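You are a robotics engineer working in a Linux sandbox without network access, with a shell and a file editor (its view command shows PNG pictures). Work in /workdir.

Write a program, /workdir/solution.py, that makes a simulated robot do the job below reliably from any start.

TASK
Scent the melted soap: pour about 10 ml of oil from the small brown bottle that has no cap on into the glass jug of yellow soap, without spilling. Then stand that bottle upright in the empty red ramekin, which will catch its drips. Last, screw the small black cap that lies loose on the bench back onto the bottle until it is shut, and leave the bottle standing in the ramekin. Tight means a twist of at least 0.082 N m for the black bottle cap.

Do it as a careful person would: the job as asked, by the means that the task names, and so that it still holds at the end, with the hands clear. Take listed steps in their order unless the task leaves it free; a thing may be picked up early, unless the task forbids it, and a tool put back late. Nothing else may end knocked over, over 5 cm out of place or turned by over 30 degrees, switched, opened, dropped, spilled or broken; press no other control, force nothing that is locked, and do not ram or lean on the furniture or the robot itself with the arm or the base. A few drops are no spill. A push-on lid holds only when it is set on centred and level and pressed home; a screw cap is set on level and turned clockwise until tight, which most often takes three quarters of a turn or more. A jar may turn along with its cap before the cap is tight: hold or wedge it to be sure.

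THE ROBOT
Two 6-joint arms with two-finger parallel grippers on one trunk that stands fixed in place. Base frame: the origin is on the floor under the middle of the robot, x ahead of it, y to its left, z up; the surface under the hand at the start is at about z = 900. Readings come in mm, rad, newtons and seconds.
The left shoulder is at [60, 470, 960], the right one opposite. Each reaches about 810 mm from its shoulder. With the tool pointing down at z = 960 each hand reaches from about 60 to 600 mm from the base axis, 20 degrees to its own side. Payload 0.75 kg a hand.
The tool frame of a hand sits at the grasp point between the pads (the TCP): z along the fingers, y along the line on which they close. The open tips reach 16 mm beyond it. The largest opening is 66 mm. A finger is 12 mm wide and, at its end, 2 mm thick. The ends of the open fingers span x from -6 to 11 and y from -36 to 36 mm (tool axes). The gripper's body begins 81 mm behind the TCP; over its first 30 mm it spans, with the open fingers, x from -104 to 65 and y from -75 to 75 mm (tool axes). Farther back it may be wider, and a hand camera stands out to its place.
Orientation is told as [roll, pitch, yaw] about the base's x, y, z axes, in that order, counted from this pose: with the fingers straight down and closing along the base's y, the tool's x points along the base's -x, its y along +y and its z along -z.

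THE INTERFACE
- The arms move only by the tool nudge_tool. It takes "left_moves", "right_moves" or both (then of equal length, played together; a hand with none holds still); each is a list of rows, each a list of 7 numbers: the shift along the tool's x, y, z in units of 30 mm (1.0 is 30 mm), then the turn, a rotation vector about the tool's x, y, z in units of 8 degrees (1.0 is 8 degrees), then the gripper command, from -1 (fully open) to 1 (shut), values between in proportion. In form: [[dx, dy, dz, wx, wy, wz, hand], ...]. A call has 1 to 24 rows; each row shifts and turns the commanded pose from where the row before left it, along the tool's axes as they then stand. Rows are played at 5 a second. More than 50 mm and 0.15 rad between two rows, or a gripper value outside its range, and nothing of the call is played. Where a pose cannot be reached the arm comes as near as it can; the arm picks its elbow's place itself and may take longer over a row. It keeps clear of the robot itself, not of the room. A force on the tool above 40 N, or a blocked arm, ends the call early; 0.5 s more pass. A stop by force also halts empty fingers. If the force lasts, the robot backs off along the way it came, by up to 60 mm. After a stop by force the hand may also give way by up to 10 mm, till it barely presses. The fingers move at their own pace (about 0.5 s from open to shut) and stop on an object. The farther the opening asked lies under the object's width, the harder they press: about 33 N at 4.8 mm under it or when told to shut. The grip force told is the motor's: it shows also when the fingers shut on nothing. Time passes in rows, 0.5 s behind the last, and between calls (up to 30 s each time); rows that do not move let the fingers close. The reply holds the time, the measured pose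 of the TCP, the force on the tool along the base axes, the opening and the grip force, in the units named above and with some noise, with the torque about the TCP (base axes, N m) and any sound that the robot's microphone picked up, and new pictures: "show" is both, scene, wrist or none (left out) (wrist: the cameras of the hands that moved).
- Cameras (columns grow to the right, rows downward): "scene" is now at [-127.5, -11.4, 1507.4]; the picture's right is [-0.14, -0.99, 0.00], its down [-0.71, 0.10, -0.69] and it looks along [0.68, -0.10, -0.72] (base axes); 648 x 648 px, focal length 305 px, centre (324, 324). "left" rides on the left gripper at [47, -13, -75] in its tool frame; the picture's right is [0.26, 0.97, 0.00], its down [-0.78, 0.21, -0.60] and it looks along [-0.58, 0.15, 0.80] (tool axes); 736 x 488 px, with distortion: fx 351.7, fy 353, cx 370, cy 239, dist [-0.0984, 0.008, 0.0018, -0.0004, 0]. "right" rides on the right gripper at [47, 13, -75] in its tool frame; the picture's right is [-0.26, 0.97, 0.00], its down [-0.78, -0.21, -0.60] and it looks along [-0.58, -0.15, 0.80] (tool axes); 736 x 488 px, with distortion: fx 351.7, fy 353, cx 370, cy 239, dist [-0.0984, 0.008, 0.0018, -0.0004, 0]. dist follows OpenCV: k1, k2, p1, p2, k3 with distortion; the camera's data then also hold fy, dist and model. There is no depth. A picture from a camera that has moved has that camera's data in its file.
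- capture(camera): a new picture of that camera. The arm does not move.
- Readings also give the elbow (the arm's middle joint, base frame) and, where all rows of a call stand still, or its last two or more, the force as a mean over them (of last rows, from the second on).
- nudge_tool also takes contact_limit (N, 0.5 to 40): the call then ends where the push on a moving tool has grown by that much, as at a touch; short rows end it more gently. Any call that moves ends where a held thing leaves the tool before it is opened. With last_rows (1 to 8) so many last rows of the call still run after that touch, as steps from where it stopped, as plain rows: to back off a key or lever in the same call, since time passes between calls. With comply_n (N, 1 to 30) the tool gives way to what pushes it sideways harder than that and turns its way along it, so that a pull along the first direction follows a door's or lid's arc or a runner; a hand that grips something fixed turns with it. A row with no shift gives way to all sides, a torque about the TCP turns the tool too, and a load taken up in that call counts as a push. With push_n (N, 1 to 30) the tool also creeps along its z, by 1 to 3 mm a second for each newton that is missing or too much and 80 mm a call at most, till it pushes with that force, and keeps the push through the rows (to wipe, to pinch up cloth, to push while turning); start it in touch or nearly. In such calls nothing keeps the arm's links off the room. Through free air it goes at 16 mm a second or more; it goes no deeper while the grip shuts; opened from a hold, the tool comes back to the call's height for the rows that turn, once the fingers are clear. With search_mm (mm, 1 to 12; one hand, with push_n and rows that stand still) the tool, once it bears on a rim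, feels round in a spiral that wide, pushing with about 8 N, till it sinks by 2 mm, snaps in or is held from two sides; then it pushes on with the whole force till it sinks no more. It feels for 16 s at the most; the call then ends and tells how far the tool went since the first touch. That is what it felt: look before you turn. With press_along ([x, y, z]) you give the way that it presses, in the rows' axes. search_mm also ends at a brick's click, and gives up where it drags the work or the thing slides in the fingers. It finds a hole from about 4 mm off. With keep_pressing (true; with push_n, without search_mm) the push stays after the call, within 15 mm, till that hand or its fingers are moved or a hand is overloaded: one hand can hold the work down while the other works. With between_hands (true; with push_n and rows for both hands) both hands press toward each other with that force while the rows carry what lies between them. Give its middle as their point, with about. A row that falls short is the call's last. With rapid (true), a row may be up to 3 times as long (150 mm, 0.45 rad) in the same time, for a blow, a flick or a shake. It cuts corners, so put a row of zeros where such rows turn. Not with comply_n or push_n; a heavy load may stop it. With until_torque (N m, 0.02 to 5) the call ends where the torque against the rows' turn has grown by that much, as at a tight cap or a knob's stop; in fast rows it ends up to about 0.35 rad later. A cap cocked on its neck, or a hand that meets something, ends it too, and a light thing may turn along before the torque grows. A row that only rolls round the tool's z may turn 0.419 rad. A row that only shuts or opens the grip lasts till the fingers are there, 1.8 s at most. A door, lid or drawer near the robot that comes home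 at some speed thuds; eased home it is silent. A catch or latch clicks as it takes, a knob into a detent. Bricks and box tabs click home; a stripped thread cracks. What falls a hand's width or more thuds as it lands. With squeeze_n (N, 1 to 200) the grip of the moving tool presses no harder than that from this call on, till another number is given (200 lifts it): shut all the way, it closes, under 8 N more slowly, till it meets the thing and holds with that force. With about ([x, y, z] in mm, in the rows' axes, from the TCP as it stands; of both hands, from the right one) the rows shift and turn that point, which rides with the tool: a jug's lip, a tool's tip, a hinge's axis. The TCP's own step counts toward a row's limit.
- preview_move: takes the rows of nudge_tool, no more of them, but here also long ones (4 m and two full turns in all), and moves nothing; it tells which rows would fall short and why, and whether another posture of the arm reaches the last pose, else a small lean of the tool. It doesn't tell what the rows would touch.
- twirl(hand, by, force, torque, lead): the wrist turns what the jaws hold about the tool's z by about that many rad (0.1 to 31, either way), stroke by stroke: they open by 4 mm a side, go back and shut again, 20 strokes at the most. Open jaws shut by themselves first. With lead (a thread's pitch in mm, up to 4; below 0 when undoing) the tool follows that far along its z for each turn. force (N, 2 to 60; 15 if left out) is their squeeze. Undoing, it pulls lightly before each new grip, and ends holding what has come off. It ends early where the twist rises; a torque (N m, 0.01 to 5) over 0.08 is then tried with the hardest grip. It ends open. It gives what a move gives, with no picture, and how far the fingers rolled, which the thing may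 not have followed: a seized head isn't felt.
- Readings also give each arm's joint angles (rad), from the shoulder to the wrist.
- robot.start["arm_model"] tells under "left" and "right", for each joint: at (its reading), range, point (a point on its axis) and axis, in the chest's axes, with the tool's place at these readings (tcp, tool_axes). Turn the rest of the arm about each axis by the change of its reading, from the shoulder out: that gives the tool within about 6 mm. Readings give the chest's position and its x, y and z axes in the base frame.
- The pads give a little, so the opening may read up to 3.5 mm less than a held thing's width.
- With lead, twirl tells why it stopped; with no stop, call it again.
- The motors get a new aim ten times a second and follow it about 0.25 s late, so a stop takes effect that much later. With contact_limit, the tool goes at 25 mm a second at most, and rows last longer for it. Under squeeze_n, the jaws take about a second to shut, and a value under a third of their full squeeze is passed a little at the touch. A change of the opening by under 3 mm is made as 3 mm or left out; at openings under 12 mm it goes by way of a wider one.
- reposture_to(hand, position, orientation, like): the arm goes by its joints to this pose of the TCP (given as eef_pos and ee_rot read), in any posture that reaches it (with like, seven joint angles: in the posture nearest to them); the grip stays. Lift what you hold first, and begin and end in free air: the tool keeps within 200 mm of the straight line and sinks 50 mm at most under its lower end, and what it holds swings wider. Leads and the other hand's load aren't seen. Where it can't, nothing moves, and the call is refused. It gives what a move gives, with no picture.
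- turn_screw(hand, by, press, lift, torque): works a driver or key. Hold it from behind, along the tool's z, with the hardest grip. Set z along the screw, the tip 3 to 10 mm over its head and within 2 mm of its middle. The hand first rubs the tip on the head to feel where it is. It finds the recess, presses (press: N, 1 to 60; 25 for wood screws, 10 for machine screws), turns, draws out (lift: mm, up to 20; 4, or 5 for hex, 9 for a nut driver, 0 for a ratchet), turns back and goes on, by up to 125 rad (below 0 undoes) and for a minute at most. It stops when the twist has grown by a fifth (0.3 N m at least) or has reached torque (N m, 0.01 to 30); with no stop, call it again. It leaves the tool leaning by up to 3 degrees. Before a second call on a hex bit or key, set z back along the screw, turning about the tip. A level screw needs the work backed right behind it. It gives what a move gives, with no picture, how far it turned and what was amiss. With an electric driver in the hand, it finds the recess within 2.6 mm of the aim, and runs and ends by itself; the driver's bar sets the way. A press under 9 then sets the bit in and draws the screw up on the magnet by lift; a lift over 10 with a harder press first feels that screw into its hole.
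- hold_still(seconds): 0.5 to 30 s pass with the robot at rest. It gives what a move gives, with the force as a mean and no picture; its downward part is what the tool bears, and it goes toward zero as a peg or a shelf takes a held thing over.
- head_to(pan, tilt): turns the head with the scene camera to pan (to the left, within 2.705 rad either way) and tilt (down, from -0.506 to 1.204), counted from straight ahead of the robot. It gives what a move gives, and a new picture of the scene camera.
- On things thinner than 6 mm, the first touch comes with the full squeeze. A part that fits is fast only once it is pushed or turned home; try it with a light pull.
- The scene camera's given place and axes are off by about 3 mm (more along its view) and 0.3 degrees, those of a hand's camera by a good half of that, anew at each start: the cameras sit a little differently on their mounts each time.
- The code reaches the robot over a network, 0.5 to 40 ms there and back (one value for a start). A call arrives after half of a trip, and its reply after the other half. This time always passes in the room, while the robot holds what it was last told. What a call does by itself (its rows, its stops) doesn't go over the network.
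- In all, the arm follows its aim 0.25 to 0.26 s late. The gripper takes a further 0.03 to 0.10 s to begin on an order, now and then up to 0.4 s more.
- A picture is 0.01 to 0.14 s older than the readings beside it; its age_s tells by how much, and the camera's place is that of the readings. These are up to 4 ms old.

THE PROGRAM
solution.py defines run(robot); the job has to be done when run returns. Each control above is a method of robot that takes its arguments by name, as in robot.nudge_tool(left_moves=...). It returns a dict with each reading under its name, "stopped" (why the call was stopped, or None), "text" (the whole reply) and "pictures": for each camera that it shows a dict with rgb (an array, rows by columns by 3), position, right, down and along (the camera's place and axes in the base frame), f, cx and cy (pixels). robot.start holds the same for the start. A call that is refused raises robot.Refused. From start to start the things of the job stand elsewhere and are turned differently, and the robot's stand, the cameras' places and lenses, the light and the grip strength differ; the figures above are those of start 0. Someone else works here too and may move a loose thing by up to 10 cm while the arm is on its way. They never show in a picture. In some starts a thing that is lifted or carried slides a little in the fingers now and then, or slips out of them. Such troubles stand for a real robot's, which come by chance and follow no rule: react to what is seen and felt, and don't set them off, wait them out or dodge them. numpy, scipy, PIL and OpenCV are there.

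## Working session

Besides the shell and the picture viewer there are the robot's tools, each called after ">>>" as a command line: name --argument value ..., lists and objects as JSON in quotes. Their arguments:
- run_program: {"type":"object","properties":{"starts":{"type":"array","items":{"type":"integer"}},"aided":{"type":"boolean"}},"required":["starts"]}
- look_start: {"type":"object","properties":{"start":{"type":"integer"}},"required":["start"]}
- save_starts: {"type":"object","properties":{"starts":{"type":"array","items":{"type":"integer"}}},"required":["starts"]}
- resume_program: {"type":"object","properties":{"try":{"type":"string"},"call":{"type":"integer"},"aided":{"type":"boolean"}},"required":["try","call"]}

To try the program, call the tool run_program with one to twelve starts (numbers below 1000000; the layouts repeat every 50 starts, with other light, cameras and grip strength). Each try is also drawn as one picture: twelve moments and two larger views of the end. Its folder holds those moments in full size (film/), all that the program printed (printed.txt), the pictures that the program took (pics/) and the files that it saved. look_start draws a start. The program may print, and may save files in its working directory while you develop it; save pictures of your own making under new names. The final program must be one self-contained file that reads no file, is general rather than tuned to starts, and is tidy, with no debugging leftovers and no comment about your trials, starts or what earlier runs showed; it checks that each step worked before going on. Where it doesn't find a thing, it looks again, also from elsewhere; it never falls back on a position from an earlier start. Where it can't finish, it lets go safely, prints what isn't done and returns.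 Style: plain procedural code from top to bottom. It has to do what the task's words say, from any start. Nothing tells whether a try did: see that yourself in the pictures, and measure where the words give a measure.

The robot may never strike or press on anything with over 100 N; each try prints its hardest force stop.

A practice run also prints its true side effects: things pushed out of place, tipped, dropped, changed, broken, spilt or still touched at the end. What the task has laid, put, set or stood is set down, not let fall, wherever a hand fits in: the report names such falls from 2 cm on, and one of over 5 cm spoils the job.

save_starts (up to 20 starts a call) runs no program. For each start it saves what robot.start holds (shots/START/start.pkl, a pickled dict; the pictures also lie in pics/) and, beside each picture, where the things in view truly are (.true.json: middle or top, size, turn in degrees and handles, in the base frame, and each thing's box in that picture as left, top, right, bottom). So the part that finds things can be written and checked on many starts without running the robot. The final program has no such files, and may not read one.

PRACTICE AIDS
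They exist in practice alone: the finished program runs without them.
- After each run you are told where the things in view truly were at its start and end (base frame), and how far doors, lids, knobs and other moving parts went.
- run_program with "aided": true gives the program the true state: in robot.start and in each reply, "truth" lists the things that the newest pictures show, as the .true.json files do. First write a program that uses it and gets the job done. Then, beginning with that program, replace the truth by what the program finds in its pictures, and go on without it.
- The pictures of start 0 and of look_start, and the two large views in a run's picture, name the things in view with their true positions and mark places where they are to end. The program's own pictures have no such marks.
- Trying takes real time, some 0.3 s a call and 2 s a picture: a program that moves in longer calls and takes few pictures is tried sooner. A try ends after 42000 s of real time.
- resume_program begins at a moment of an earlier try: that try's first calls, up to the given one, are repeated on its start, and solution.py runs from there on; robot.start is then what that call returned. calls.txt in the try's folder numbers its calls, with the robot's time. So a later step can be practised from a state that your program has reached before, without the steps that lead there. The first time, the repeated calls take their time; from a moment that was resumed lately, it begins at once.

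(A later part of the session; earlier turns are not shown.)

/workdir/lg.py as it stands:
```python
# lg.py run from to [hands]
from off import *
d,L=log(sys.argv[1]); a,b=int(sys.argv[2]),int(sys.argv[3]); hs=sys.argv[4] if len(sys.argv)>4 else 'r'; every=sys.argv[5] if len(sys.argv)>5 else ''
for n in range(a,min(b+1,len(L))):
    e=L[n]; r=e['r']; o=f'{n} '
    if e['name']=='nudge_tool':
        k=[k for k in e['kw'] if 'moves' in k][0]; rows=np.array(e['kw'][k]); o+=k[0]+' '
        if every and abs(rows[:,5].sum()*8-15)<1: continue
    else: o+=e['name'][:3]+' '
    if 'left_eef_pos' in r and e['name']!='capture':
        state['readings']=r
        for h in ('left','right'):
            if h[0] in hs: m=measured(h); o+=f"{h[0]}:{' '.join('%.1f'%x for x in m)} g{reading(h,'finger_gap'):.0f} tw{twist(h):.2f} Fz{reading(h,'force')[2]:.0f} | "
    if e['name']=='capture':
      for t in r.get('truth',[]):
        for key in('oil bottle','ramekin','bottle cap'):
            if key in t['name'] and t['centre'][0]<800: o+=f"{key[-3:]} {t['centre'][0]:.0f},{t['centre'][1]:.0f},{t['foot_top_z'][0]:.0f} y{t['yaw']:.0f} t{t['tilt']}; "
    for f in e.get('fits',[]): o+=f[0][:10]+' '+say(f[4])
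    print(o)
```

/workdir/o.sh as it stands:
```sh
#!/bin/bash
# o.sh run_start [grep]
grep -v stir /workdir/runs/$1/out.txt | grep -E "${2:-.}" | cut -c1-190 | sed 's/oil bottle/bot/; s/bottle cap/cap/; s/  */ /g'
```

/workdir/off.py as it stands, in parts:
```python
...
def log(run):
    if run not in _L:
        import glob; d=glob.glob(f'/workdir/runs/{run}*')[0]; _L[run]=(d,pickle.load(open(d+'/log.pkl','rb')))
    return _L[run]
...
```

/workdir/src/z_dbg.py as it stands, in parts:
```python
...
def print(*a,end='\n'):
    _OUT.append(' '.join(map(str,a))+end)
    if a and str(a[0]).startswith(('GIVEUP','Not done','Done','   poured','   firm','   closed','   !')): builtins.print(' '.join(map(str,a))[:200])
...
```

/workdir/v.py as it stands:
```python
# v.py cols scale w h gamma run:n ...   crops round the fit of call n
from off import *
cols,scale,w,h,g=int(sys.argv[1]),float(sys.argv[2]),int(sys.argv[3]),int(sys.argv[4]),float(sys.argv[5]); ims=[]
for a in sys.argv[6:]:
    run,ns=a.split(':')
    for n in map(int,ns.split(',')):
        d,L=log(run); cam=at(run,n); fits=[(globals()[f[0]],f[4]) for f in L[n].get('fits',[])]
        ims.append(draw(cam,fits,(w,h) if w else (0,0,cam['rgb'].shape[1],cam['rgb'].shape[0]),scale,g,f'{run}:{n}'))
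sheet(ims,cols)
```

>>> run_program --starts '[0,47,43,1,2,3]' --aided true

```text
start 0: the program ran to its end; ended at 213 s after 173 calls; force stops 0; side effects: ramekin was pushed out of place; picture: runs/030_start0/film.png
truly, at the start (base frame, mm): lemongrass oil bottle middle [419.0, -6.0, 939.0], turned 117.0 degrees; glass measuring jug middle [653.0, -74.0, 954.0], turned 109.0 degrees; ramekin middle [402.0, 101.0, 923.0], turned -22.0 degrees; microwave time dial middle [613.0, 615.0, 1046.0], turned to 0.0 degrees (shut 0.0, open 330.0); kitchen scale tare button middle [538.0, 320.0, 919.0], slid to -0.0 (shut 0.0, open 2.0); soap mould middle [605.0, -458.0, 914.0], turned -87.0 degrees; microwave start button middle [623.0, 594.0, 946.0], slid to -0.0 (shut 0.0, open 2.0); soap mould middle [599.0, -333.0, 914.0], turned -87.0 degrees; kitchen scale middle [621.0, 379.0, 909.0], turned -87.0 degrees; microwave stop button middle [621.0, 638.0, 946.0], slid to -0.0 (shut 0.0, open 2.0); black bottle cap middle [537.0, -190.0, 908.0], turned -87.0 degrees
truly, at the end (base frame, mm): lemongrass oil bottle middle [350.0, -86.0, 947.0], turned 117.0 degrees; glass measuring jug middle [653.0, -74.0, 954.0], turned 109.0 degrees; ramekin middle [359.0, -85.0, 923.0], turned -56.0 degrees; microwave time dial middle [613.0, 615.0, 1046.0], turned to 0.0 degrees (shut 0.0, open 330.0); soap mould middle [605.0, -458.0, 914.0], turned -87.0 degrees; microwave start button middle [623.0, 594.0, 946.0], slid to -0.0 (shut 0.0, open 2.0); soap mould middle [599.0, -333.0, 914.0], turned -87.0 degrees; kitchen scale middle [621.0, 379.0, 909.0], turned -87.0 degrees; microwave stop button middle [621.0, 638.0, 946.0], slid to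 -0.0 (shut 0.0, open 2.0); black bottle cap middle [350.0, -86.0, 985.0], turned 76.0 degrees
truly, parts that move: microwave time dial turns from 0 (shut) to 330 (open) degrees: 0 at the start, 0 to 0 on the way, 0 at the end; kitchen scale tare button slides from 0 (shut) to 2 (open) mm: -0 at the start, -0 to -0 on the way, -0 at the end; microwave start button slides from 0 (shut) to 2 (open) mm: -0 at the start, -0 to -0 on the way, -0 at the end; microwave stop button slides from 0 (shut) to 2 (open) mm: -0 at the start, -0 to -0 on the way, -0 at the end; spray button slides from 0 (shut) to 6 (open) mm: -0 at the start, -0 to -0 on the way, -0 at the end
   !miss cap_bottle the fingers lost the cap on the neck
Not done: screwing the cap on; leaving the ramekin in its place with the bottle upright. Reason: the loose cap is nowhere to be seen

start 47: the program ran to its end; ended at 302 s after 238 calls; force stops 0; side effects: none; picture: runs/030_start47/film.png
truly, at the start (base frame, mm): lemongrass oil bottle middle [463.0, 123.0, 939.0], turned 134.0 degrees; glass measuring jug middle [658.0, 142.0, 954.0], turned 103.0 degrees; ramekin middle [407.0, 286.0, 923.0], turned 141.0 degrees; soap mould middle [570.0, -235.0, 914.0], turned -93.0 degrees; black bottle cap middle [531.0, 38.0, 908.0], turned -93.0 degrees; label card middle [525.0, -763.0, 911.0], turned -90.0 degrees
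truly, at the end (base frame, mm): lemongrass oil bottle middle [405.0, 290.0, 947.0], turned 155.0 degrees; glass measuring jug middle [658.0, 142.0, 954.0], turned 103.0 degrees; ramekin middle [411.0, 293.0, 923.0], turned 134.0 degrees; black bottle cap middle [405.0, 290.0, 982.0], turned 125.0 degrees; soap mould middle [570.0, -235.0, 914.0], turned -93.0 degrees; label card middle [525.0, -763.0, 911.0], turned -90.0 degrees
truly, parts that move: spray button slides from 0 (shut) to 6 (open) mm: -0 at the start, -0 to -0 on the way, -0 at the end; kitchen scale tare button slides from 0 (shut) to 2 (open) mm: -0 at the start, -0 to -0 on the way, -0 at the end; on key of the thermometer slides from 0 (shut) to 2 (open) mm: -0 at the start, -0 to -0 on the way, -0 at the end
   firm 447.0 0.234 0.072
   closed [0.89, 0.91, 0.94, 0.84, 0.79, 0.81, 0.81, 0.82, 0.83, 0.45] true [ -1.    1.  -12.3] t1/1 dyaw-30
Done: the soap is scented and the shut bottle stands in the ramekin.

start 43: the program ran to its end; ended at 150 s after 109 calls; force stops 0; side effects: none; picture: runs/030_start43/film.png
truly, at the start (base frame, mm): lemongrass oil bottle middle [365.0, -149.0, 939.0], turned 128.0 degrees; glass measuring jug middle [667.0, -273.0, 954.0], turned 101.0 degrees; ramekin middle [606.0, -67.0, 923.0], turned 67.0 degrees; black bottle cap middle [537.0, -373.0, 908.0], turned -95.0 degrees; microwave time dial middle [724.0, 415.0, 1046.0], turned to 0.0 degrees (shut 0.0, open 330.0)
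truly, at the end (base frame, mm): lemongrass oil bottle middle [603.0, -58.0, 947.0], turned 116.0 degrees; glass measuring jug middle [666.0, -267.0, 954.0], turned 107.0 degrees; ramekin middle [605.0, -69.0, 923.0], turned 65.0 degrees; black bottle cap middle [537.0, -373.0, 908.0], turned -95.0 degrees; soap mould middle [578.0, -522.0, 914.0], turned -95.0 degrees; soap mould middle [566.0, -647.0, 914.0], turned -95.0 degrees; microwave time dial middle [724.0, 415.0, 1046.0], turned to 0.0 degrees (shut 0.0, open 330.0); soap mould middle [678.0, -532.0, 914.0], turned -95.0 degrees
truly, parts that move: microwave time dial turns from 0 (shut) to 330 (open) degrees: 0 at the start, 0 to 0 on the way, 0 at the end; kitchen scale tare button slides from 0 (shut) to 2 (open) mm: -0 at the start, -0 to -0 on the way, -0 at the end
   !miss slide_ramekin the fingers did not shut on the ramekin's wall
   !miss slide_ramekin the fingers did not shut on the ramekin's wall
   !miss slide_ramekin the fingers did not shut on the ramekin's wall
   !miss slide_ramekin the fingers did not shut on the ramekin's wall
Not done: screwing the cap on; leaving the ramekin in its place with the bottle upright. Reason: the fingers did not shut on the ramekin's wall

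start 1: the program ran to its end; ended at 307 s after 250 calls; force stops 0; side effects: none; picture: runs/030_start1/film.png
truly, at the start (base frame, mm): lemongrass oil bottle middle [334.0, -136.0, 939.0], turned 175.0 degrees; glass measuring jug middle [648.0, -134.0, 954.0], turned 109.0 degrees; ramekin middle [455.0, 80.0, 923.0], turned -106.0 degrees; microwave time dial middle [607.0, 555.0, 1046.0], turned to 0.0 degrees (shut 0.0, open 330.0); microwave start button middle [617.0, 533.0, 946.0], slid to -0.0 (shut 0.0, open 2.0); microwave stop button middle [615.0, 577.0, 946.0], slid to -0.0 (shut 0.0, open 2.0); black bottle cap middle [533.0, -251.0, 908.0], turned -87.0 degrees; kitchen scale middle [616.0, 318.0, 909.0], turned -87.0 degrees
truly, at the end (base frame, mm): lemongrass oil bottle middle [453.0, 94.0, 947.0], turned 147.0 degrees; glass measuring jug middle [648.0, -134.0, 954.0], turned 109.0 degrees; ramekin middle [451.0, 92.0, 923.0], turned -120.0 degrees; microwave time dial middle [607.0, 555.0, 1046.0], turned to 0.0 degrees (shut 0.0, open 330.0); microwave start button middle [617.0, 533.0, 946.0], slid to -0.0 (shut 0.0, open 2.0); microwave stop button middle [615.0, 577.0, 946.0], slid to -0.0 (shut 0.0, open 2.0); soap mould middle [602.0, -518.0, 914.0], turned -87.0 degrees; soap mould middle [595.0, -394.0, 914.0], turned -87.0 degrees; kitchen scale middle [616.0, 318.0, 909.0], turned -87.0 degrees; black bottle cap middle [453.0, 94.0, 982.0], turned 105.0 degrees
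truly, parts that move: microwave time dial turns from 0 (shut) to 330 (open) degrees: 0 at the start, 0 to 0 on the way, 0 at the end; microwave start button slides from 0 (shut) to 2 (open) mm: -0 at the start, -0 to -0 on the way, -0 at the end; microwave stop button slides from 0 (shut) to 2 (open) mm: -0 at the start, -0 to -0 on the way, -0 at the end; kitchen scale tare button slides from 0 (shut) to 2 (open) mm: -0 at the start, -0 to -0 on the way, -0 at the end
   firm 465.0 0.158 0.077
   firm 477.0 0.224 0.078
   firm 483.0 0.449 0.078
   closed [0.88, 0.96, 0.99, 0.84, 0.82, 0.82, 0.83, 0.83, 0.82, 0.81] true [  0.    1.  -12.3] t2/2 dyaw-43
   !209 ["left hand out of reach, approached as far as the arm can: row 4 (row 4: the arm can't take that pose from this posture; short by 19.0 mm and 0.052 rad)"]
   !miss slide_ramekin the fingers did not shut on the ramekin's wall
Done: the soap is scented and the shut bottle stands in the ramekin.

start 2: the program ran to its end; ended at 33 s after 25 calls; force stops 0; side effects: lemongrass oil tipped; spilled 11 ml or g; something was spilt; picture: runs/030_start2/film.png
truly, at the start (base frame, mm): lemongrass oil bottle middle [445.0, -107.0, 939.0], turned -103.0 degrees; glass measuring jug middle [686.0, -160.0, 954.0], turned 110.0 degrees; ramekin middle [477.0, 85.0, 923.0], turned -46.0 degrees; microwave time dial middle [632.0, 529.0, 1046.0], turned to 0.0 degrees (shut 0.0, open 330.0); microwave start button middle [643.0, 507.0, 946.0], slid to -0.0 (shut 0.0, open 2.0); microwave stop button middle [640.0, 551.0, 946.0], slid to -0.0 (shut 0.0, open 2.0); kitchen scale tare button middle [563.0, 232.0, 919.0], slid to -0.0 (shut 0.0, open 2.0); black bottle cap middle [573.0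, -279.0, 908.0], turned -86.0 degrees
truly, at the end (base frame, mm): lemongrass oil bottle middle [461.0, -87.0, 916.0], turned 111.0 degrees; glass measuring jug middle [686.0, -160.0, 954.0], turned 110.0 degrees; ramekin middle [477.0, 85.0, 923.0], turned -46.0 degrees; microwave time dial middle [632.0, 529.0, 1046.0], turned to 0.0 degrees (shut 0.0, open 330.0); microwave start button middle [643.0, 507.0, 946.0], slid to -0.0 (shut 0.0, open 2.0); microwave stop button middle [640.0, 551.0, 946.0], slid to -0.0 (shut 0.0, open 2.0); black bottle cap middle [573.0, -279.0, 908.0], turned -86.0 degrees; soap mould middle [637.0, -420.0, 914.0], turned -86.0 degrees; soap mould middle [646.0, -544.0, 914.0], turned -86.0 degrees
truly, parts that move: microwave time dial turns from 0 (shut) to 330 (open) degrees: 0 at the start, 0 to 0 on the way, 0 at the end; microwave start button slides from 0 (shut) to 2 (open) mm: -0 at the start, -0 to -0 on the way, -0 at the end; microwave stop button slides from 0 (shut) to 2 (open) mm: -0 at the start, -0 to -0 on the way, -0 at the end; kitchen scale tare button slides from 0 (shut) to 2 (open) mm: -0 at the start, -0 to -0 on the way, -0 at the end
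   !17 ['stopped in row 5 (right hand): the held thing left the tool; the commanded pose is now the measured one']
   !miss over_jug stopped in row 5 (right hand): the held thing left the tool; the commanded pose is now the measured one
Not done: pouring the oil; standing the bottle in the ramekin; screwing the cap on; leaving the ramekin in its place with the bottle upright. Reason: the open bottle is nowhere to be seen

start 3: the program ran to its end; ended at 51 s after 31 calls; force stops 0; side effects: none; picture: runs/030_start3/film.png
truly, at the start (base frame, mm): lemongrass oil bottle middle [471.0, -137.0, 939.0], turned -124.0 degrees; glass measuring jug middle [673.0, -155.0, 954.0], turned 102.0 degrees; ramekin middle [417.0, 107.0, 923.0], turned 100.0 degrees; soap mould middle [578.0, -530.0, 914.0], turned -94.0 degrees; soap mould middle [588.0, -405.0, 914.0], turned -94.0 degrees; black bottle cap middle [544.0, -256.0, 908.0], turned -94.0 degrees; microwave time dial middle [719.0, 534.0, 1046.0], turned to 0.0 degrees (shut 0.0, open 330.0)
truly, at the end (base frame, mm): lemongrass oil bottle middle [471.0, -137.0, 939.0], turned -124.0 degrees; glass measuring jug middle [673.0, -155.0, 954.0], turned 102.0 degrees; ramekin middle [417.0, 107.0, 923.0], turned 100.0 degrees; soap mould middle [578.0, -530.0, 914.0], turned -94.0 degrees; soap mould middle [588.0, -405.0, 914.0], turned -94.0 degrees; black bottle cap middle [544.0, -256.0, 908.0], turned -94.0 degrees; microwave time dial middle [719.0, 534.0, 1046.0], turned to 0.0 degrees (shut 0.0, open 330.0)
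truly, parts that move: microwave time dial turns from 0 (shut) to 330 (open) degrees: 0 at the start, 0 to 0 on the way, 0 at the end
   !miss take_bottle the bottle is not where it was seen
   !miss take_bottle the bottle is not where it was seen
   !miss take_bottle the bottle is not where it was seen
   !miss take_bottle the bottle is not where it was seen
Not done: pouring the oil; standing the bottle in the ramekin; screwing the cap on; leaving the ramekin in its place with the bottle upright. Reason: the bottle is not where it was seen
```

```bash
cd /workdir && ./o.sh 030_start2; python lg.py 030_start2 9 21 r; python - <<'E'
from off import *
d,L=log('030_start2')
for n in range(12,19):
    e=L[n]; print(n,e['name'],np.round(e['kw'].get('right_moves',[]),2).tolist(), e['r'].get('clock'), e['r'].get('right_finger_gap'), e['r'].get('right_grip_force'))
print(L[17]['r']['text'])
E
ls runs/030_start2 runs/030_start2/film
```

```text
 scene#2 JUG 0.83 [ 675.5 -141.6]
 scene#2 BOTTLE 1.00 [ 440.8 -106. ]
 fit#6 BOTTLE sc=0.91 sh=0.98 foot=[ 451.9 -120.7 888. ] d=[ 11.1 -14.8 -12. ] ax=[-1.1 2.8]
 fit#8 BOTTLE sc=0.95 sh=0.95 foot=[ 455.8 -120.6 890.1] d=[3.9 0.1 2.2] ax=[-1.1 3. ]
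 fit#10 BOTTLE sc=0.97 sh=0.94 foot=[ 456.4 -120.6 891.7] d=[0.6 0. 1.6] ax=[-0.3 3.6]
 fit#12 BOTTLE sc=0.70 sh=0.93 foot=[ 456.6 -120.8 892.6] d=[ 0.3 -0.2 0.8] ax=[0.3 3.9]
 fit#15 BOTTLE sc=0.67 sh=0.93 foot=[ 457.8 -124.4 892.9] d=[ 1. -1.7 -10.2] ax=[0.4 3.9]
 !17 ['stopped in row 5 (right hand): the held thing left the tool; the commanded pose is now the measured one']
 !miss over_jug stopped in row 5 (right hand): the held thing left the tool; the commanded pose is now the measured one
 scene#21 JUG 0.84 [ 675.4 -141.9]
 scene#21 BOTTLE 0.54 [476.9 -83.6]
 scene#22 BOTTLE 0.56 [476.9 -83.7]
 scene#23 BOTTLE 0.52 [474.2 -83.4]
 scene#24 BOTTLE 0.57 [474.1 -83.6]
 scene#25 BOTTLE 0.57 [470.2 -84.5]
Not done: pouring the oil; standing the bottle in the ramekin; screwing the cap on; leaving the ramekin in its place with the bottle upright. Reason: the open bottle is nowhere to be seen
9 r r:437.8 -133.2 941.4 46.0 -2.8 -0.1 g66 tw-0.03 Fz1 | 
10 cap tle 445,-107,900 y-103 t0; kin 477,85,900 y-46 t0; cap 573,-279,900 y-86 t0; BOTTLE sc=0.97 sh=0.94 foot=[ 456.4 -120.6  891.7] ax=[-0.3  3.6]
11 r r:454.5 -121.3 935.6 45.4 -3.5 0.0 g66 tw0.07 Fz-1 | 
12 cap tle 445,-107,900 y-103 t0; kin 477,85,900 y-46 t0; cap 573,-279,900 y-86 t0; BOTTLE sc=0.70 sh=0.93 foot=[ 456.6 -120.8  892.6] ax=[0.3 3.9]
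13 r r:455.2 -122.0 935.7 45.2 -3.8 0.1 g31 tw0.07 Fz1 | 
14 r r:454.9 -123.0 946.1 44.9 -3.4 0.0 g31 tw0.05 Fz-11 | 
15 cap tle 447,-110,900 y-102 t0; kin 477,85,900 y-46 t0; cap 573,-279,900 y-86 t0; BOTTLE sc=0.67 sh=0.93 foot=[ 457.8 -124.4  892.9] ax=[0.4 3.9]
16 r r:441.2 -136.6 976.6 45.1 -3.6 0.0 g31 tw0.03 Fz-4 | 
17 r r:406.9 -162.6 1050.3 45.9 -3.0 0.0 g0 tw0.03 Fz2 | 
18 r r:407.4 -163.1 1050.3 45.9 -3.3 0.0 g0 tw-0.06 Fz0 | 
19 r r:407.5 -163.4 1050.5 45.8 -3.4 -0.2 g18 tw-0.02 Fz0 | 
20 r r:301.0 -471.3 1148.0 15.2 -0.4 0.6 g18 tw0.06 Fz-11 | 
21 cap tle 461,-87,892 y111 t91; kin 477,85,900 y-46 t0; cap 573,-279,900 y-86 t0; 
12 capture [] None None None
13 nudge_tool [[0.0, 0.0, 0.0, 0.0, 0.0, 0.0, 1.0], [0.0, 0.0, 0.0, 0.0, 0.0, 0.0, 1.0], [0.0, 0.0, 0.0, 0.0, 0.0, 0.0, 1.0]] 16.6 30.7 27.9
14 nudge_tool [[-0.43, -0.06, -0.41, 0.02, -0.22, 0.01, 1.0], [-0.15, -0.01, -0.15, 0.0, -0.01, -0.0, 1.0], [-0.15, -0.01, -0.15, 0.0, -0.01, 0.0, 1.0], [0.0, 0.0, 0.0, 0.0, 0.0, 0.0, 1.0]] 18.0 31.1 27.9
15 capture [] None None None
16 nudge_tool [[0.23, 0.01, 0.03, -0.01, 0.1, 0.0, 1.0], [-0.05, -0.0, -0.29, 0.0, -0.01, 0.0, 1.0], [-0.05, -0.0, -0.29, 0.0, -0.01, 0.0, 1.0], [-0.05, -0.0, -0.29, 0.0, -0.01, -0.0, 1.0], [-0.05, -0.0, -0.29, 0.0, -0.01, -0.0, 1.0], [0.0, 0.0, 0.0, 0.0, 0.0, 0.0, 1.0]] 19.7 30.7 28.0
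17 nudge_tool [[-0.17, -0.0, -0.64, -0.0, 0.0, -0.0, 1.0], [-0.17, -0.0, -0.64, -0.0, 0.0, -0.0, 1.0], [-0.17, -0.0, -0.64, -0.0, 0.0, -0.0, 1.0], [-0.39, 0.07, -0.71, -0.03, -0.1, -0.03, 1.0], [-0.18, -0.0, -0.64, -0.0, 0.0, -0.0, 1.0], [0.0, 0.0, 0.0, 0.0, 0.0, 0.0, 1.0]] 21.6 0.0 19.6
18 nudge_tool [[-0.1, -0.01, -0.11, 0.0, -0.09, -0.0, 1.0], [0.0, 0.0, 0.0, 0.0, 0.0, 0.0, 1.0]] 22.5 0.0 19.4
clock: 21.6
left_eef_pos: [299.7, 469.9, 1157.6]
left_ee_rot: [0.0, 0.007, 0.0]
left_force: [-0.7, -0.7, -0.8]
left_wrist_torque: [-0.05, -0.32, 0.0]
left_finger_gap: 65.9
left_grip_force: 0.1
left_joint angles: [0.0, -0.339, 0.0, 1.59, 0.0, 1.899, -0.002]
left_elbow: [15.9, 470.0, 1263.0]
right_eef_pos: [406.9, -162.6, 1050.3]
right_ee_rot: [-0.053, -0.799, 0.799]
right_force: [-0.1, 1.3, 2.1]
right_wrist_torque: [-0.32, 0.31, 0.01]
right_finger_gap: 0.0
right_grip_force: 19.6
right_joint angles: [0.724, -0.099, 0.0, 1.922, 0.005, 0.52, -0.058]
right_elbow: [81.8, -450.1, 1264.0]
right joints allow a turn about the tool's z of: [3.142, -2.967]
chest position: [-0.1, 0.2, 960.0]
chest axes: [[1.0, 0.0, 0.0], [0.0, 1.0, 0.0], [0.0, 0.0, 1.0]]
head pan, tilt: [0.037, 0.585]
stopped in row 5 (right hand): the held thing left the tool; the commanded pose is now the measured one
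runs/030_start2:
F006_BOTTLE.jpg
F008_BOTTLE.jpg
F010_BOTTLE.jpg
F012_BOTTLE.jpg
F015_BOTTLE.jpg
L002_scene.png
L006_right.png
L008_right.png
L010_right.png
L012_right.png
L015_right.png
L021_scene.png
L022_scene.png
L023_scene.png
L024_scene.png
L025_scene.png
calls.txt
film
film.png
log.pkl
out.txt
pics
printed.txt
solution.py

runs/030_start2/film:
00_0s.png
01_4s.png
02_9s.png
03_15s.png
04_22s.png
05_27s.png
06_27s.png
07_29s.png
08_30s.png
09_32s.png
10_33s.png
11_33s.png
```

View /workdir/runs/030_start2/film.png

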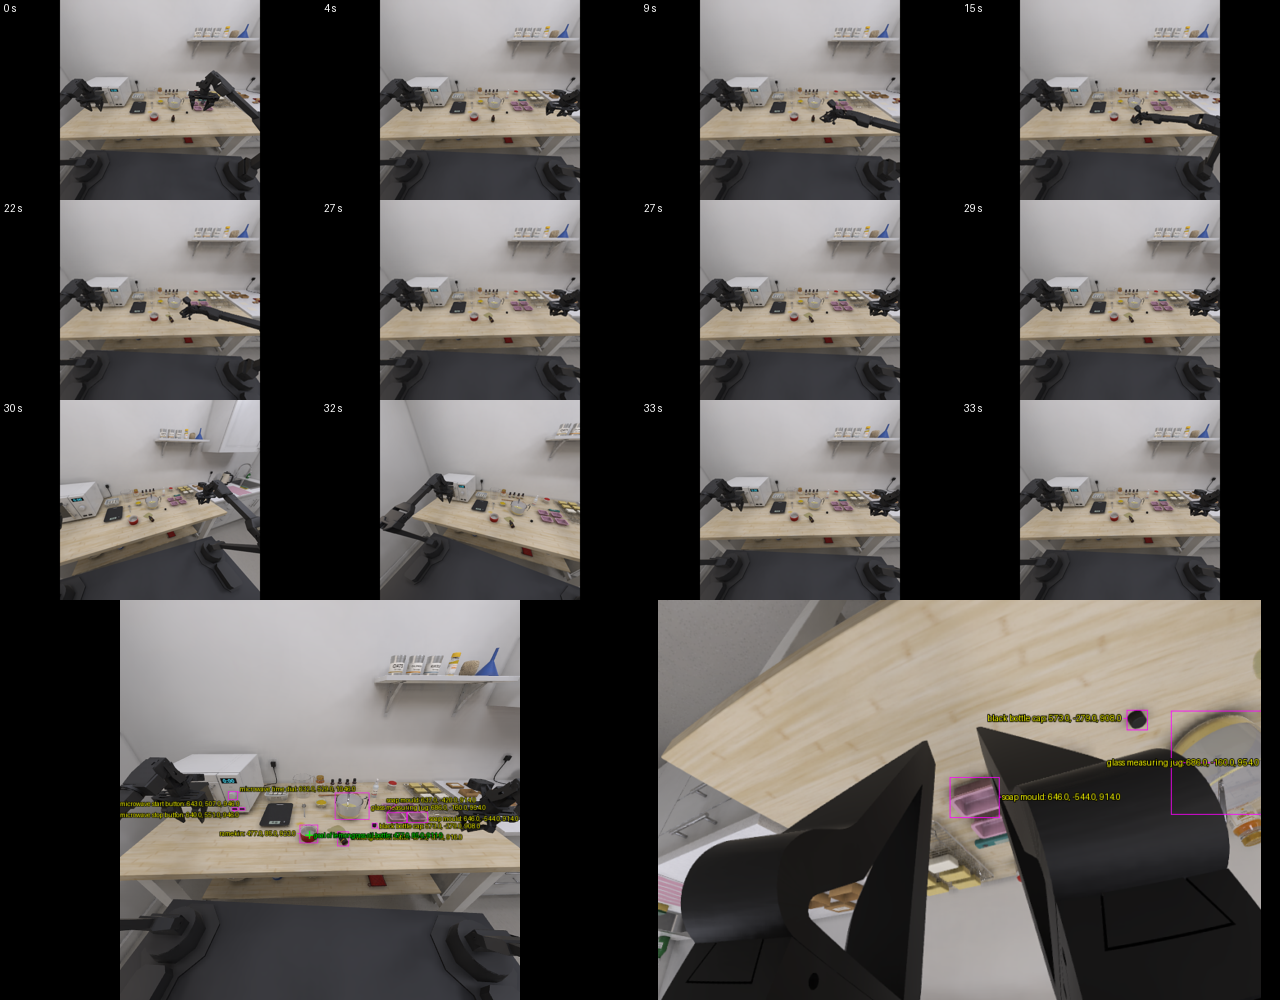

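```bash
cd /workdir && ./o.sh 030_start3 | head -8; ./o.sh 030_start43 | sed -n '/KEPT/,$p' | head -28; ./o.sh 030_start0 | sed -n '/CAP_OPENING/,$p' | head -14;  ./o.sh 030_start1 | sed -n '/closed/,$p'
```

```text
 scene#0 JUG 0.84 [ 667.4 -139.2]
 scene#0 BOTTLE 1.00 [ 468.8 -141.1]
 fit#4 BOTTLE sc=0.57 sh=0.46 foot=[ 483.6 -141.5 896. ] d=[14.8 -0.4 -4. ] ax=[ 1.8 -3.1]
 !miss take_bottle the bottle is not where it was seen
 scene#8 JUG 0.84 [ 667.3 -139.3]
 scene#8 BOTTLE 0.99 [ 468.8 -141.1]
 fit#12 BOTTLE sc=0.58 sh=0.48 foot=[ 483.5 -140.9 896.2] d=[14.7 0.1 -3.8] ax=[ 1.8 -3. ]
 !miss take_bottle the bottle is not where it was seen
KEPT at 19
 scene#19 RAMEKIN 0.94 [604.8 -64.1]
 fit#20 BOTTLE sc=0.74 sh=0.94 foot=[ 305.7 -467.6 1106. ] d=[-0.2 -0.6 0.2] ax=[0.3 0.1]
 fit#23 BOTTLE sc=0.75 sh=0.92 foot=[577.3 -86.6 967.4] d=[-0. 0.2 -0.1] ax=[0.4 0.1]
 fit#23 RAMEKIN_RIM sc=0.89 sh=1.00 foot=[605.7 -67. 900. ] d=[-0.1 2.3 -0.5] ax=[ 0.8 -0.2]
 fit#25 BOTTLE sc=0.70 sh=0.92 foot=[596.2 -76.1 964.7] d=[ 0. 0.2 -0. ] ax=[1. 0.3]
 fit#25 RAMEKIN_RIM sc=0.91 sh=1.00 foot=[606.1 -66.3 900.1] d=[0.5 0.7 0. ] ax=[ 0.8 -0.2]
 scene#38 RAMEKIN 0.94 [604.9 -64. ]
 fit#38 BOTTLE_TOP sc=0.90 sh=0.99 foot=[606.1 -53.2 905.2] d=[ 1.2 10.8 -2.8] ax=[-0. -0.]
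 TRUE bot@38 [603. -57. 947.] y118 t0 z908 ramekin@38 [606. -67. 923.] y67 t0 z900 cap@38 [ 537. -373. 908.] y-95 t0 z900
KEPT at 38
 scene#38 CAP 1.00 [ 536.3 -370.6]
 scene#38 RAMEKIN 0.94 [604.9 -64. ]
 scene#38 CAP 1.00 [ 536.3 -370.6]
 scene#38 RAMEKIN 0.94 [604.9 -64. ]
 fit#42 RAMEKIN sc=0.99 sh=0.76 foot=[594.6 -73.4 907.8] d=[-11.3 -4.2 7.3] ax=[ 1.2 -0.1]
 fit#45 RAMEKIN sc=0.96 sh=0.72 foot=[600.7 -72.6 905. ] d=[ 6.1 0.8 -2.8] ax=[1.2 0.5]
 fit#47 RAMEKIN sc=0.88 sh=0.81 foot=[605.5 -68.5 902.9] d=[ 4.8 4.1 -2.1] ax=[0.4 0.2]
 !miss slide_ramekin the fingers did not shut on the ramekin's wall
 scene#56 RAMEKIN 0.94 [604.8 -63.9]
 fit#60 RAMEKIN sc=0.98 sh=0.76 foot=[594.6 -73.4 907.4] d=[-10.8 -5. 4.6] ax=[ 1.3 -0.1]
 fit#63 RAMEKIN sc=0.95 sh=0.76 foot=[600.7 -72.5 905.2] d=[ 6.1 0.8 -2.2] ax=[1.1 0.4]
 fit#65 RAMEKIN sc=0.84 sh=0.76 foot=[605.1 -69.2 902.5] d=[ 4.4 3.3 -2.7] ax=[0.3 0.4]
 !miss slide_ramekin the fingers did not shut on the ramekin's wall
 scene#74 RAMEKIN 0.94 [604.6 -64.6]
 fit#78 RAMEKIN sc=0.92 sh=0.76 foot=[594.4 -74.2 907.5] d=[-10.6 -4.3 5. ] ax=[ 1.3 -0.1]
 fit#81 RAMEKIN sc=0.93 sh=0.73 foot=[600. -73.6 905.2] d=[ 5.6 0.6 -2.3] ax=[1.2 0.4]
 fit#83 RAMEKIN sc=0.90 sh=0.81 foot=[605.2 -69.8 902.7] d=[ 5.2 3.8 -2.5] ax=[0.4 0.3]
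 fit#124 CAP_OPENING sc=1.00 sh=1.00 foot=[334.2 -82.7 996. ] d=[-2.4 1.1 -2.3] ax=[-1.7 2.5]
 hover [ 2. -1.4 0. ] 9.7 true [-3. 2. 10.7] t0/3 dyaw59
 fit#129 CAP_OPENING sc=1.00 sh=1.00 foot=[335.7 -85.2 996.6] d=[-0.9 -1.4 -1.7] ax=[-1.5 2.5]
 hover [0.6 1.2 0. ] 10.2 true [-2. 0. 10.7] t0/3 dyaw59
 fit#131 CAP_OPENING sc=1.00 sh=1.00 foot=[335.8 -83.4 995.5] d=[-0.8 0.4 -2.8] ax=[-1.9 2.8]
 hover [ 0.5 -0.6 0. ] 9.2 true [-1. 1. 9.7] t0/3 dyaw59
 sunk 0 -10.1
 TRUE bot@139 [345. -89. 948.] y119 t1 z908 ramekin@139 [359. -85. 923.] y-56 t0 z900 cap@139 [346. -88. 986.] y180 t1 z978
KEPT at 139
 !miss cap_bottle the fingers lost the cap on the neck
 scene#169 CAP 0.73 [425. -99.6]
 scene#170 CAP 0.73 [424.9 -99.7]
 scene#171 CAP 0.76 [425.2 -97.6]
 scene#172 CAP 0.69 [ 425.5 -102.2]
 closed [0.88, 0.96, 0.99, 0.84, 0.82, 0.82, 0.83, 0.83, 0.82, 0.81] true [ 0. 1. -12.3] t2/2 dyaw-43
 !209 ["left hand out of reach, approached as far as the arm can: row 4 (row 4: the arm can't take that pose from this posture; short by 19.0 mm and 0.052 rad)"]
KEPT at 210
 scene#211 RAMEKIN 0.92 [368.1 -89.4]
 fit#215 RAMEKIN sc=0.98 sh=0.76 foot=[360.1 -82.3 909.4] d=[-1.8 9.4 7.8] ax=[-4.1 -1.7]
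 fit#218 RAMEKIN sc=0.87 sh=0.72 foot=[366. -87.8 899.6] d=[ 5.9 -5.5 -9.9] ax=[-5.1 -1.5]
 fit#220 RAMEKIN sc=0.85 sh=0.79 foot=[365.4 -88.7 898.4] d=[-0.5 -0.9 -1.2] ax=[-5. -1.5]
 !miss slide_ramekin the fingers did not shut on the ramekin's wall
 scene#229 RAMEKIN 0.84 [372.7 -83.9]
 fit#233 RAMEKIN sc=0.99 sh=0.76 foot=[364.2 -76.5 909.1] d=[-5.8 6.7 10.7] ax=[-4.2 -1.7]
 fit#236 RAMEKIN sc=0.84 sh=0.71 foot=[368.6 -80. 901.4] d=[ 4.3 -3.5 -7.7] ax=[-4.4 -1.2]
 fit#238 RAMEKIN sc=0.86 sh=0.81 foot=[370.1 -82.5 898.9] d=[ 1.6 -2.5 -2.5] ax=[-5.1 -1.6]
 scene#250 RAMEKIN 0.92 [453. 93.1]
 TRUE bot@250 [453. 94. 947.] y147 t0 z908 ramekin@250 [451. 92. 923.] y-120 t0 z900 cap@250 [453. 94. 982.] y105 t0 z974
 scene#250 RAMEKIN 0.92 [453. 93.1]
 fit#250 CAPPED sc=0.76 sh=0.80 foot=[455.1 94. 905.7] d=[ 2.1 0.9 -2.3] ax=[-0. -0.]
Done: the soap is scented and the shut bottle stands in the ramekin.
```

```bash
cd /workdir && python lg.py 030_start43 46 53 r | cut -c1-170; python lg.py 030_start1 205 225 l| cut -c1-170;  python lg.py 030_start0 131 160 r| cut -c1-170; python v.py 2 1 0 0 .7 030_start3:4 030_start43:47 030_start1:220 030_start2:15
```

```text
46 r r:614.3 -112.5 971.0 41.4 0.9 0.2 g18 tw0.03 Fz2 | 
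47 cap tle 603,-57,908 y118 t0; kin 606,-67,900 y67 t0; cap 537,-373,900 y-95 t0; RAMEKIN sc=0.88 sh=0.81 foot=[605.5 -68.5 902.9] ax=[0.4 0.2]
48 r r:623.0 -106.7 963.1 42.5 0.4 0.1 g18 tw-0.01 Fz7 | 
49 r r:623.9 -106.5 962.6 42.9 -0.2 -0.2 g18 tw0.15 Fz20 | 
50 r r:624.2 -106.5 962.2 43.0 -0.5 -0.4 g0 tw0.26 Fz22 | 
51 r r:624.0 -106.7 961.7 42.9 -0.7 -0.6 g0 tw0.30 Fz8 | 
52 r r:624.1 -106.6 961.8 43.0 -0.7 -0.6 g18 tw0.28 Fz16 | 
53 r r:604.4 -117.1 962.2 40.2 0.7 -0.1 g18 tw0.09 Fz-2 | 
205 l l:338.8 -88.4 958.5 76.7 4.7 -0.2 g31 tw0.06 Fz0 | 
206 l l:339.2 -88.5 959.7 77.0 4.7 -0.3 g44 tw0.01 Fz-0 | 
207 l l:329.6 -69.4 989.4 76.8 4.8 0.1 g44 tw-0.07 Fz-7 | 
208 l l:307.6 -26.8 1064.7 76.7 4.6 0.2 g44 tw-0.02 Fz-3 | 
209 l l:305.0 41.4 1076.3 68.3 4.1 0.0 g44 tw-0.04 Fz-1 | 
210 l l:305.3 41.7 1076.2 68.2 4.0 -0.0 g44 tw-0.08 Fz-2 | 
211 cap tle 359,-86,908 y156 t0; kin 367,-88,900 y-130 t0; cap 359,-86,974 y113 t0; 
212 l l:305.5 41.9 1076.0 68.2 4.3 0.1 g40 tw-0.08 Fz-2 | 
213 l l:313.8 -3.9 1071.6 44.2 5.9 0.3 g40 tw-0.04 Fz-6 | 
214 l l:316.6 -9.5 1017.4 42.9 5.9 0.3 g40 tw0.09 Fz6 | 
215 cap tle 359,-86,908 y156 t0; kin 367,-88,900 y-130 t0; cap 359,-86,974 y113 t0; RAMEKIN sc=0.98 sh=0.76 foot=[360.1 -82.3 909.4] ax=[-4.1 -1.7]
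216 l l:315.4 -10.5 1017.0 43.0 6.0 0.0 g18 tw-0.08 Fz5 | 
217 l l:371.7 -21.7 998.4 43.3 5.8 -0.1 g18 tw0.07 Fz-4 | 
218 cap tle 359,-86,908 y156 t0; kin 367,-88,900 y-130 t0; cap 359,-86,974 y113 t0; RAMEKIN sc=0.87 sh=0.72 foot=[366.  -87.8 899.6] ax=[-5.1 -1.5]
219 l l:394.3 -54.2 963.4 42.9 5.9 -0.2 g18 tw-0.06 Fz-4 | 
220 cap tle 359,-86,908 y156 t0; kin 367,-88,900 y-130 t0; cap 359,-86,974 y113 t0; RAMEKIN sc=0.85 sh=0.79 foot=[365.4 -88.7 898.4] ax=[-5.  -1.5]
221 l l:399.6 -61.4 961.4 45.1 5.9 -0.1 g18 tw0.02 Fz8 | 
222 l l:399.8 -61.6 961.2 45.3 5.5 -0.0 g17 tw0.20 Fz22 | 
223 l l:395.6 -63.5 960.9 45.1 5.5 0.1 g0 tw0.17 Fz17 | 
224 l l:391.8 -65.7 961.5 45.2 5.7 0.1 g0 tw0.11 Fz7 | 
225 l l:390.3 -65.9 961.2 45.0 5.8 0.1 g18 tw0.11 Fz5 | 
131 cap tle 345,-89,908 y121 t0; kin 359,-85,900 y-56 t0; cap 344,-88,997 y180 t3; CAP_OPENIN sc=1.00 sh=1.00 foot=[335.8 -83.4 995.5] ax=[-1.9  2.8]
132 r r:339.1 -93.2 1023.0 -1.9 114.0 5.7 g21 tw-0.02 Fz0 | 
133 r r:340.3 -93.1 1016.2 -2.7 114.0 5.6 g21 tw-0.02 Fz-2 | 
134 r r:340.4 -93.3 1013.1 -3.1 113.9 5.5 g21 tw-0.00 Fz5 | 
135 r r:340.4 -93.3 1013.1 -3.1 113.9 5.5 g21 tw-0.04 Fz6 | 
136 r r:341.0 -92.2 1004.8 -4.0 113.9 5.5 g21 tw0.02 Fz6 | 
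137 r r:340.7 -92.2 1003.8 -4.1 113.9 5.5 g21 tw-0.04 Fz5 | 
138 r r:340.8 -92.1 1003.7 -4.1 113.9 5.5 g21 tw-0.02 Fz8 | 
139 cap tle 345,-89,908 y119 t1; kin 359,-85,900 y-56 t0; cap 346,-88,978 y180 t1; 
140 r r:341.0 -92.2 1003.8 -4.2 114.2 5.6 g21 tw0.06 Fz1 | 
141 r r:340.8 -92.1 1003.7 -4.2 114.1 5.5 g21 tw-0.02 Fz5 | 
142 r r:336.0 -90.4 1004.2 -4.8 69.8 6.1 g17 tw-0.18 Fz8 | 
143 r r:336.4 -89.2 1004.1 -4.4 82.6 6.1 g17 tw0.41 Fz3 | 
144 r r:339.0 -88.8 1004.3 -4.1 96.3 5.8 g17 tw0.82 Fz1 | 
145 r r:339.8 -88.3 1004.1 -3.8 112.7 5.7 g16 tw0.32 Fz4 | 
146 r r:340.8 -87.7 1004.1 -3.6 128.6 5.8 g16 tw0.07 Fz9 | 
147 r r:342.5 -87.8 1004.1 -3.3 143.9 5.7 g16 tw0.13 Fz16 | 
148 r r:344.8 -88.6 1004.3 -3.2 158.5 5.4 g16 tw0.10 Fz7 | 
149 r r:344.9 -88.6 1004.3 -3.2 158.5 5.4 g15 tw0.06 Fz12 | 
150 r r:343.2 -90.0 1001.9 -3.9 159.0 5.6 g31 tw0.04 Fz3 | 
151 r r:340.9 -90.9 998.2 -4.9 69.6 5.8 g32 tw-0.09 Fz6 | 
152 r r:341.0 -91.0 998.2 -4.9 69.4 5.7 g32 tw-0.03 Fz-0 | 
153 r r:341.1 -91.0 998.2 -4.8 69.4 5.8 g32 tw-0.06 Fz4 | 
154 r r:341.8 -91.6 1001.7 -4.4 69.4 5.7 g32 tw-0.07 Fz-2 | 
155 r r:337.0 -90.7 1003.5 -4.8 69.2 5.6 g31 tw-0.00 Fz-4 | 
156 r r:336.0 -90.7 1003.7 -4.8 69.2 5.5 g31 tw0.04 Fz-7 | 
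157 r r:335.6 -90.4 1003.8 -4.8 69.2 5.5 g31 tw0.04 Fz-8 | 
158 r r:333.6 -88.2 1005.0 -4.5 69.3 5.9 g0 tw-0.04 Fz0 | 
159 r r:333.5 -88.1 1005.0 -4.4 69.3 5.8 g0 tw-0.05 Fz-6 | 
160 r r:333.8 -87.8 1005.5 -4.3 69.2 5.7 g18 tw0.01 Fz-8 | 
```

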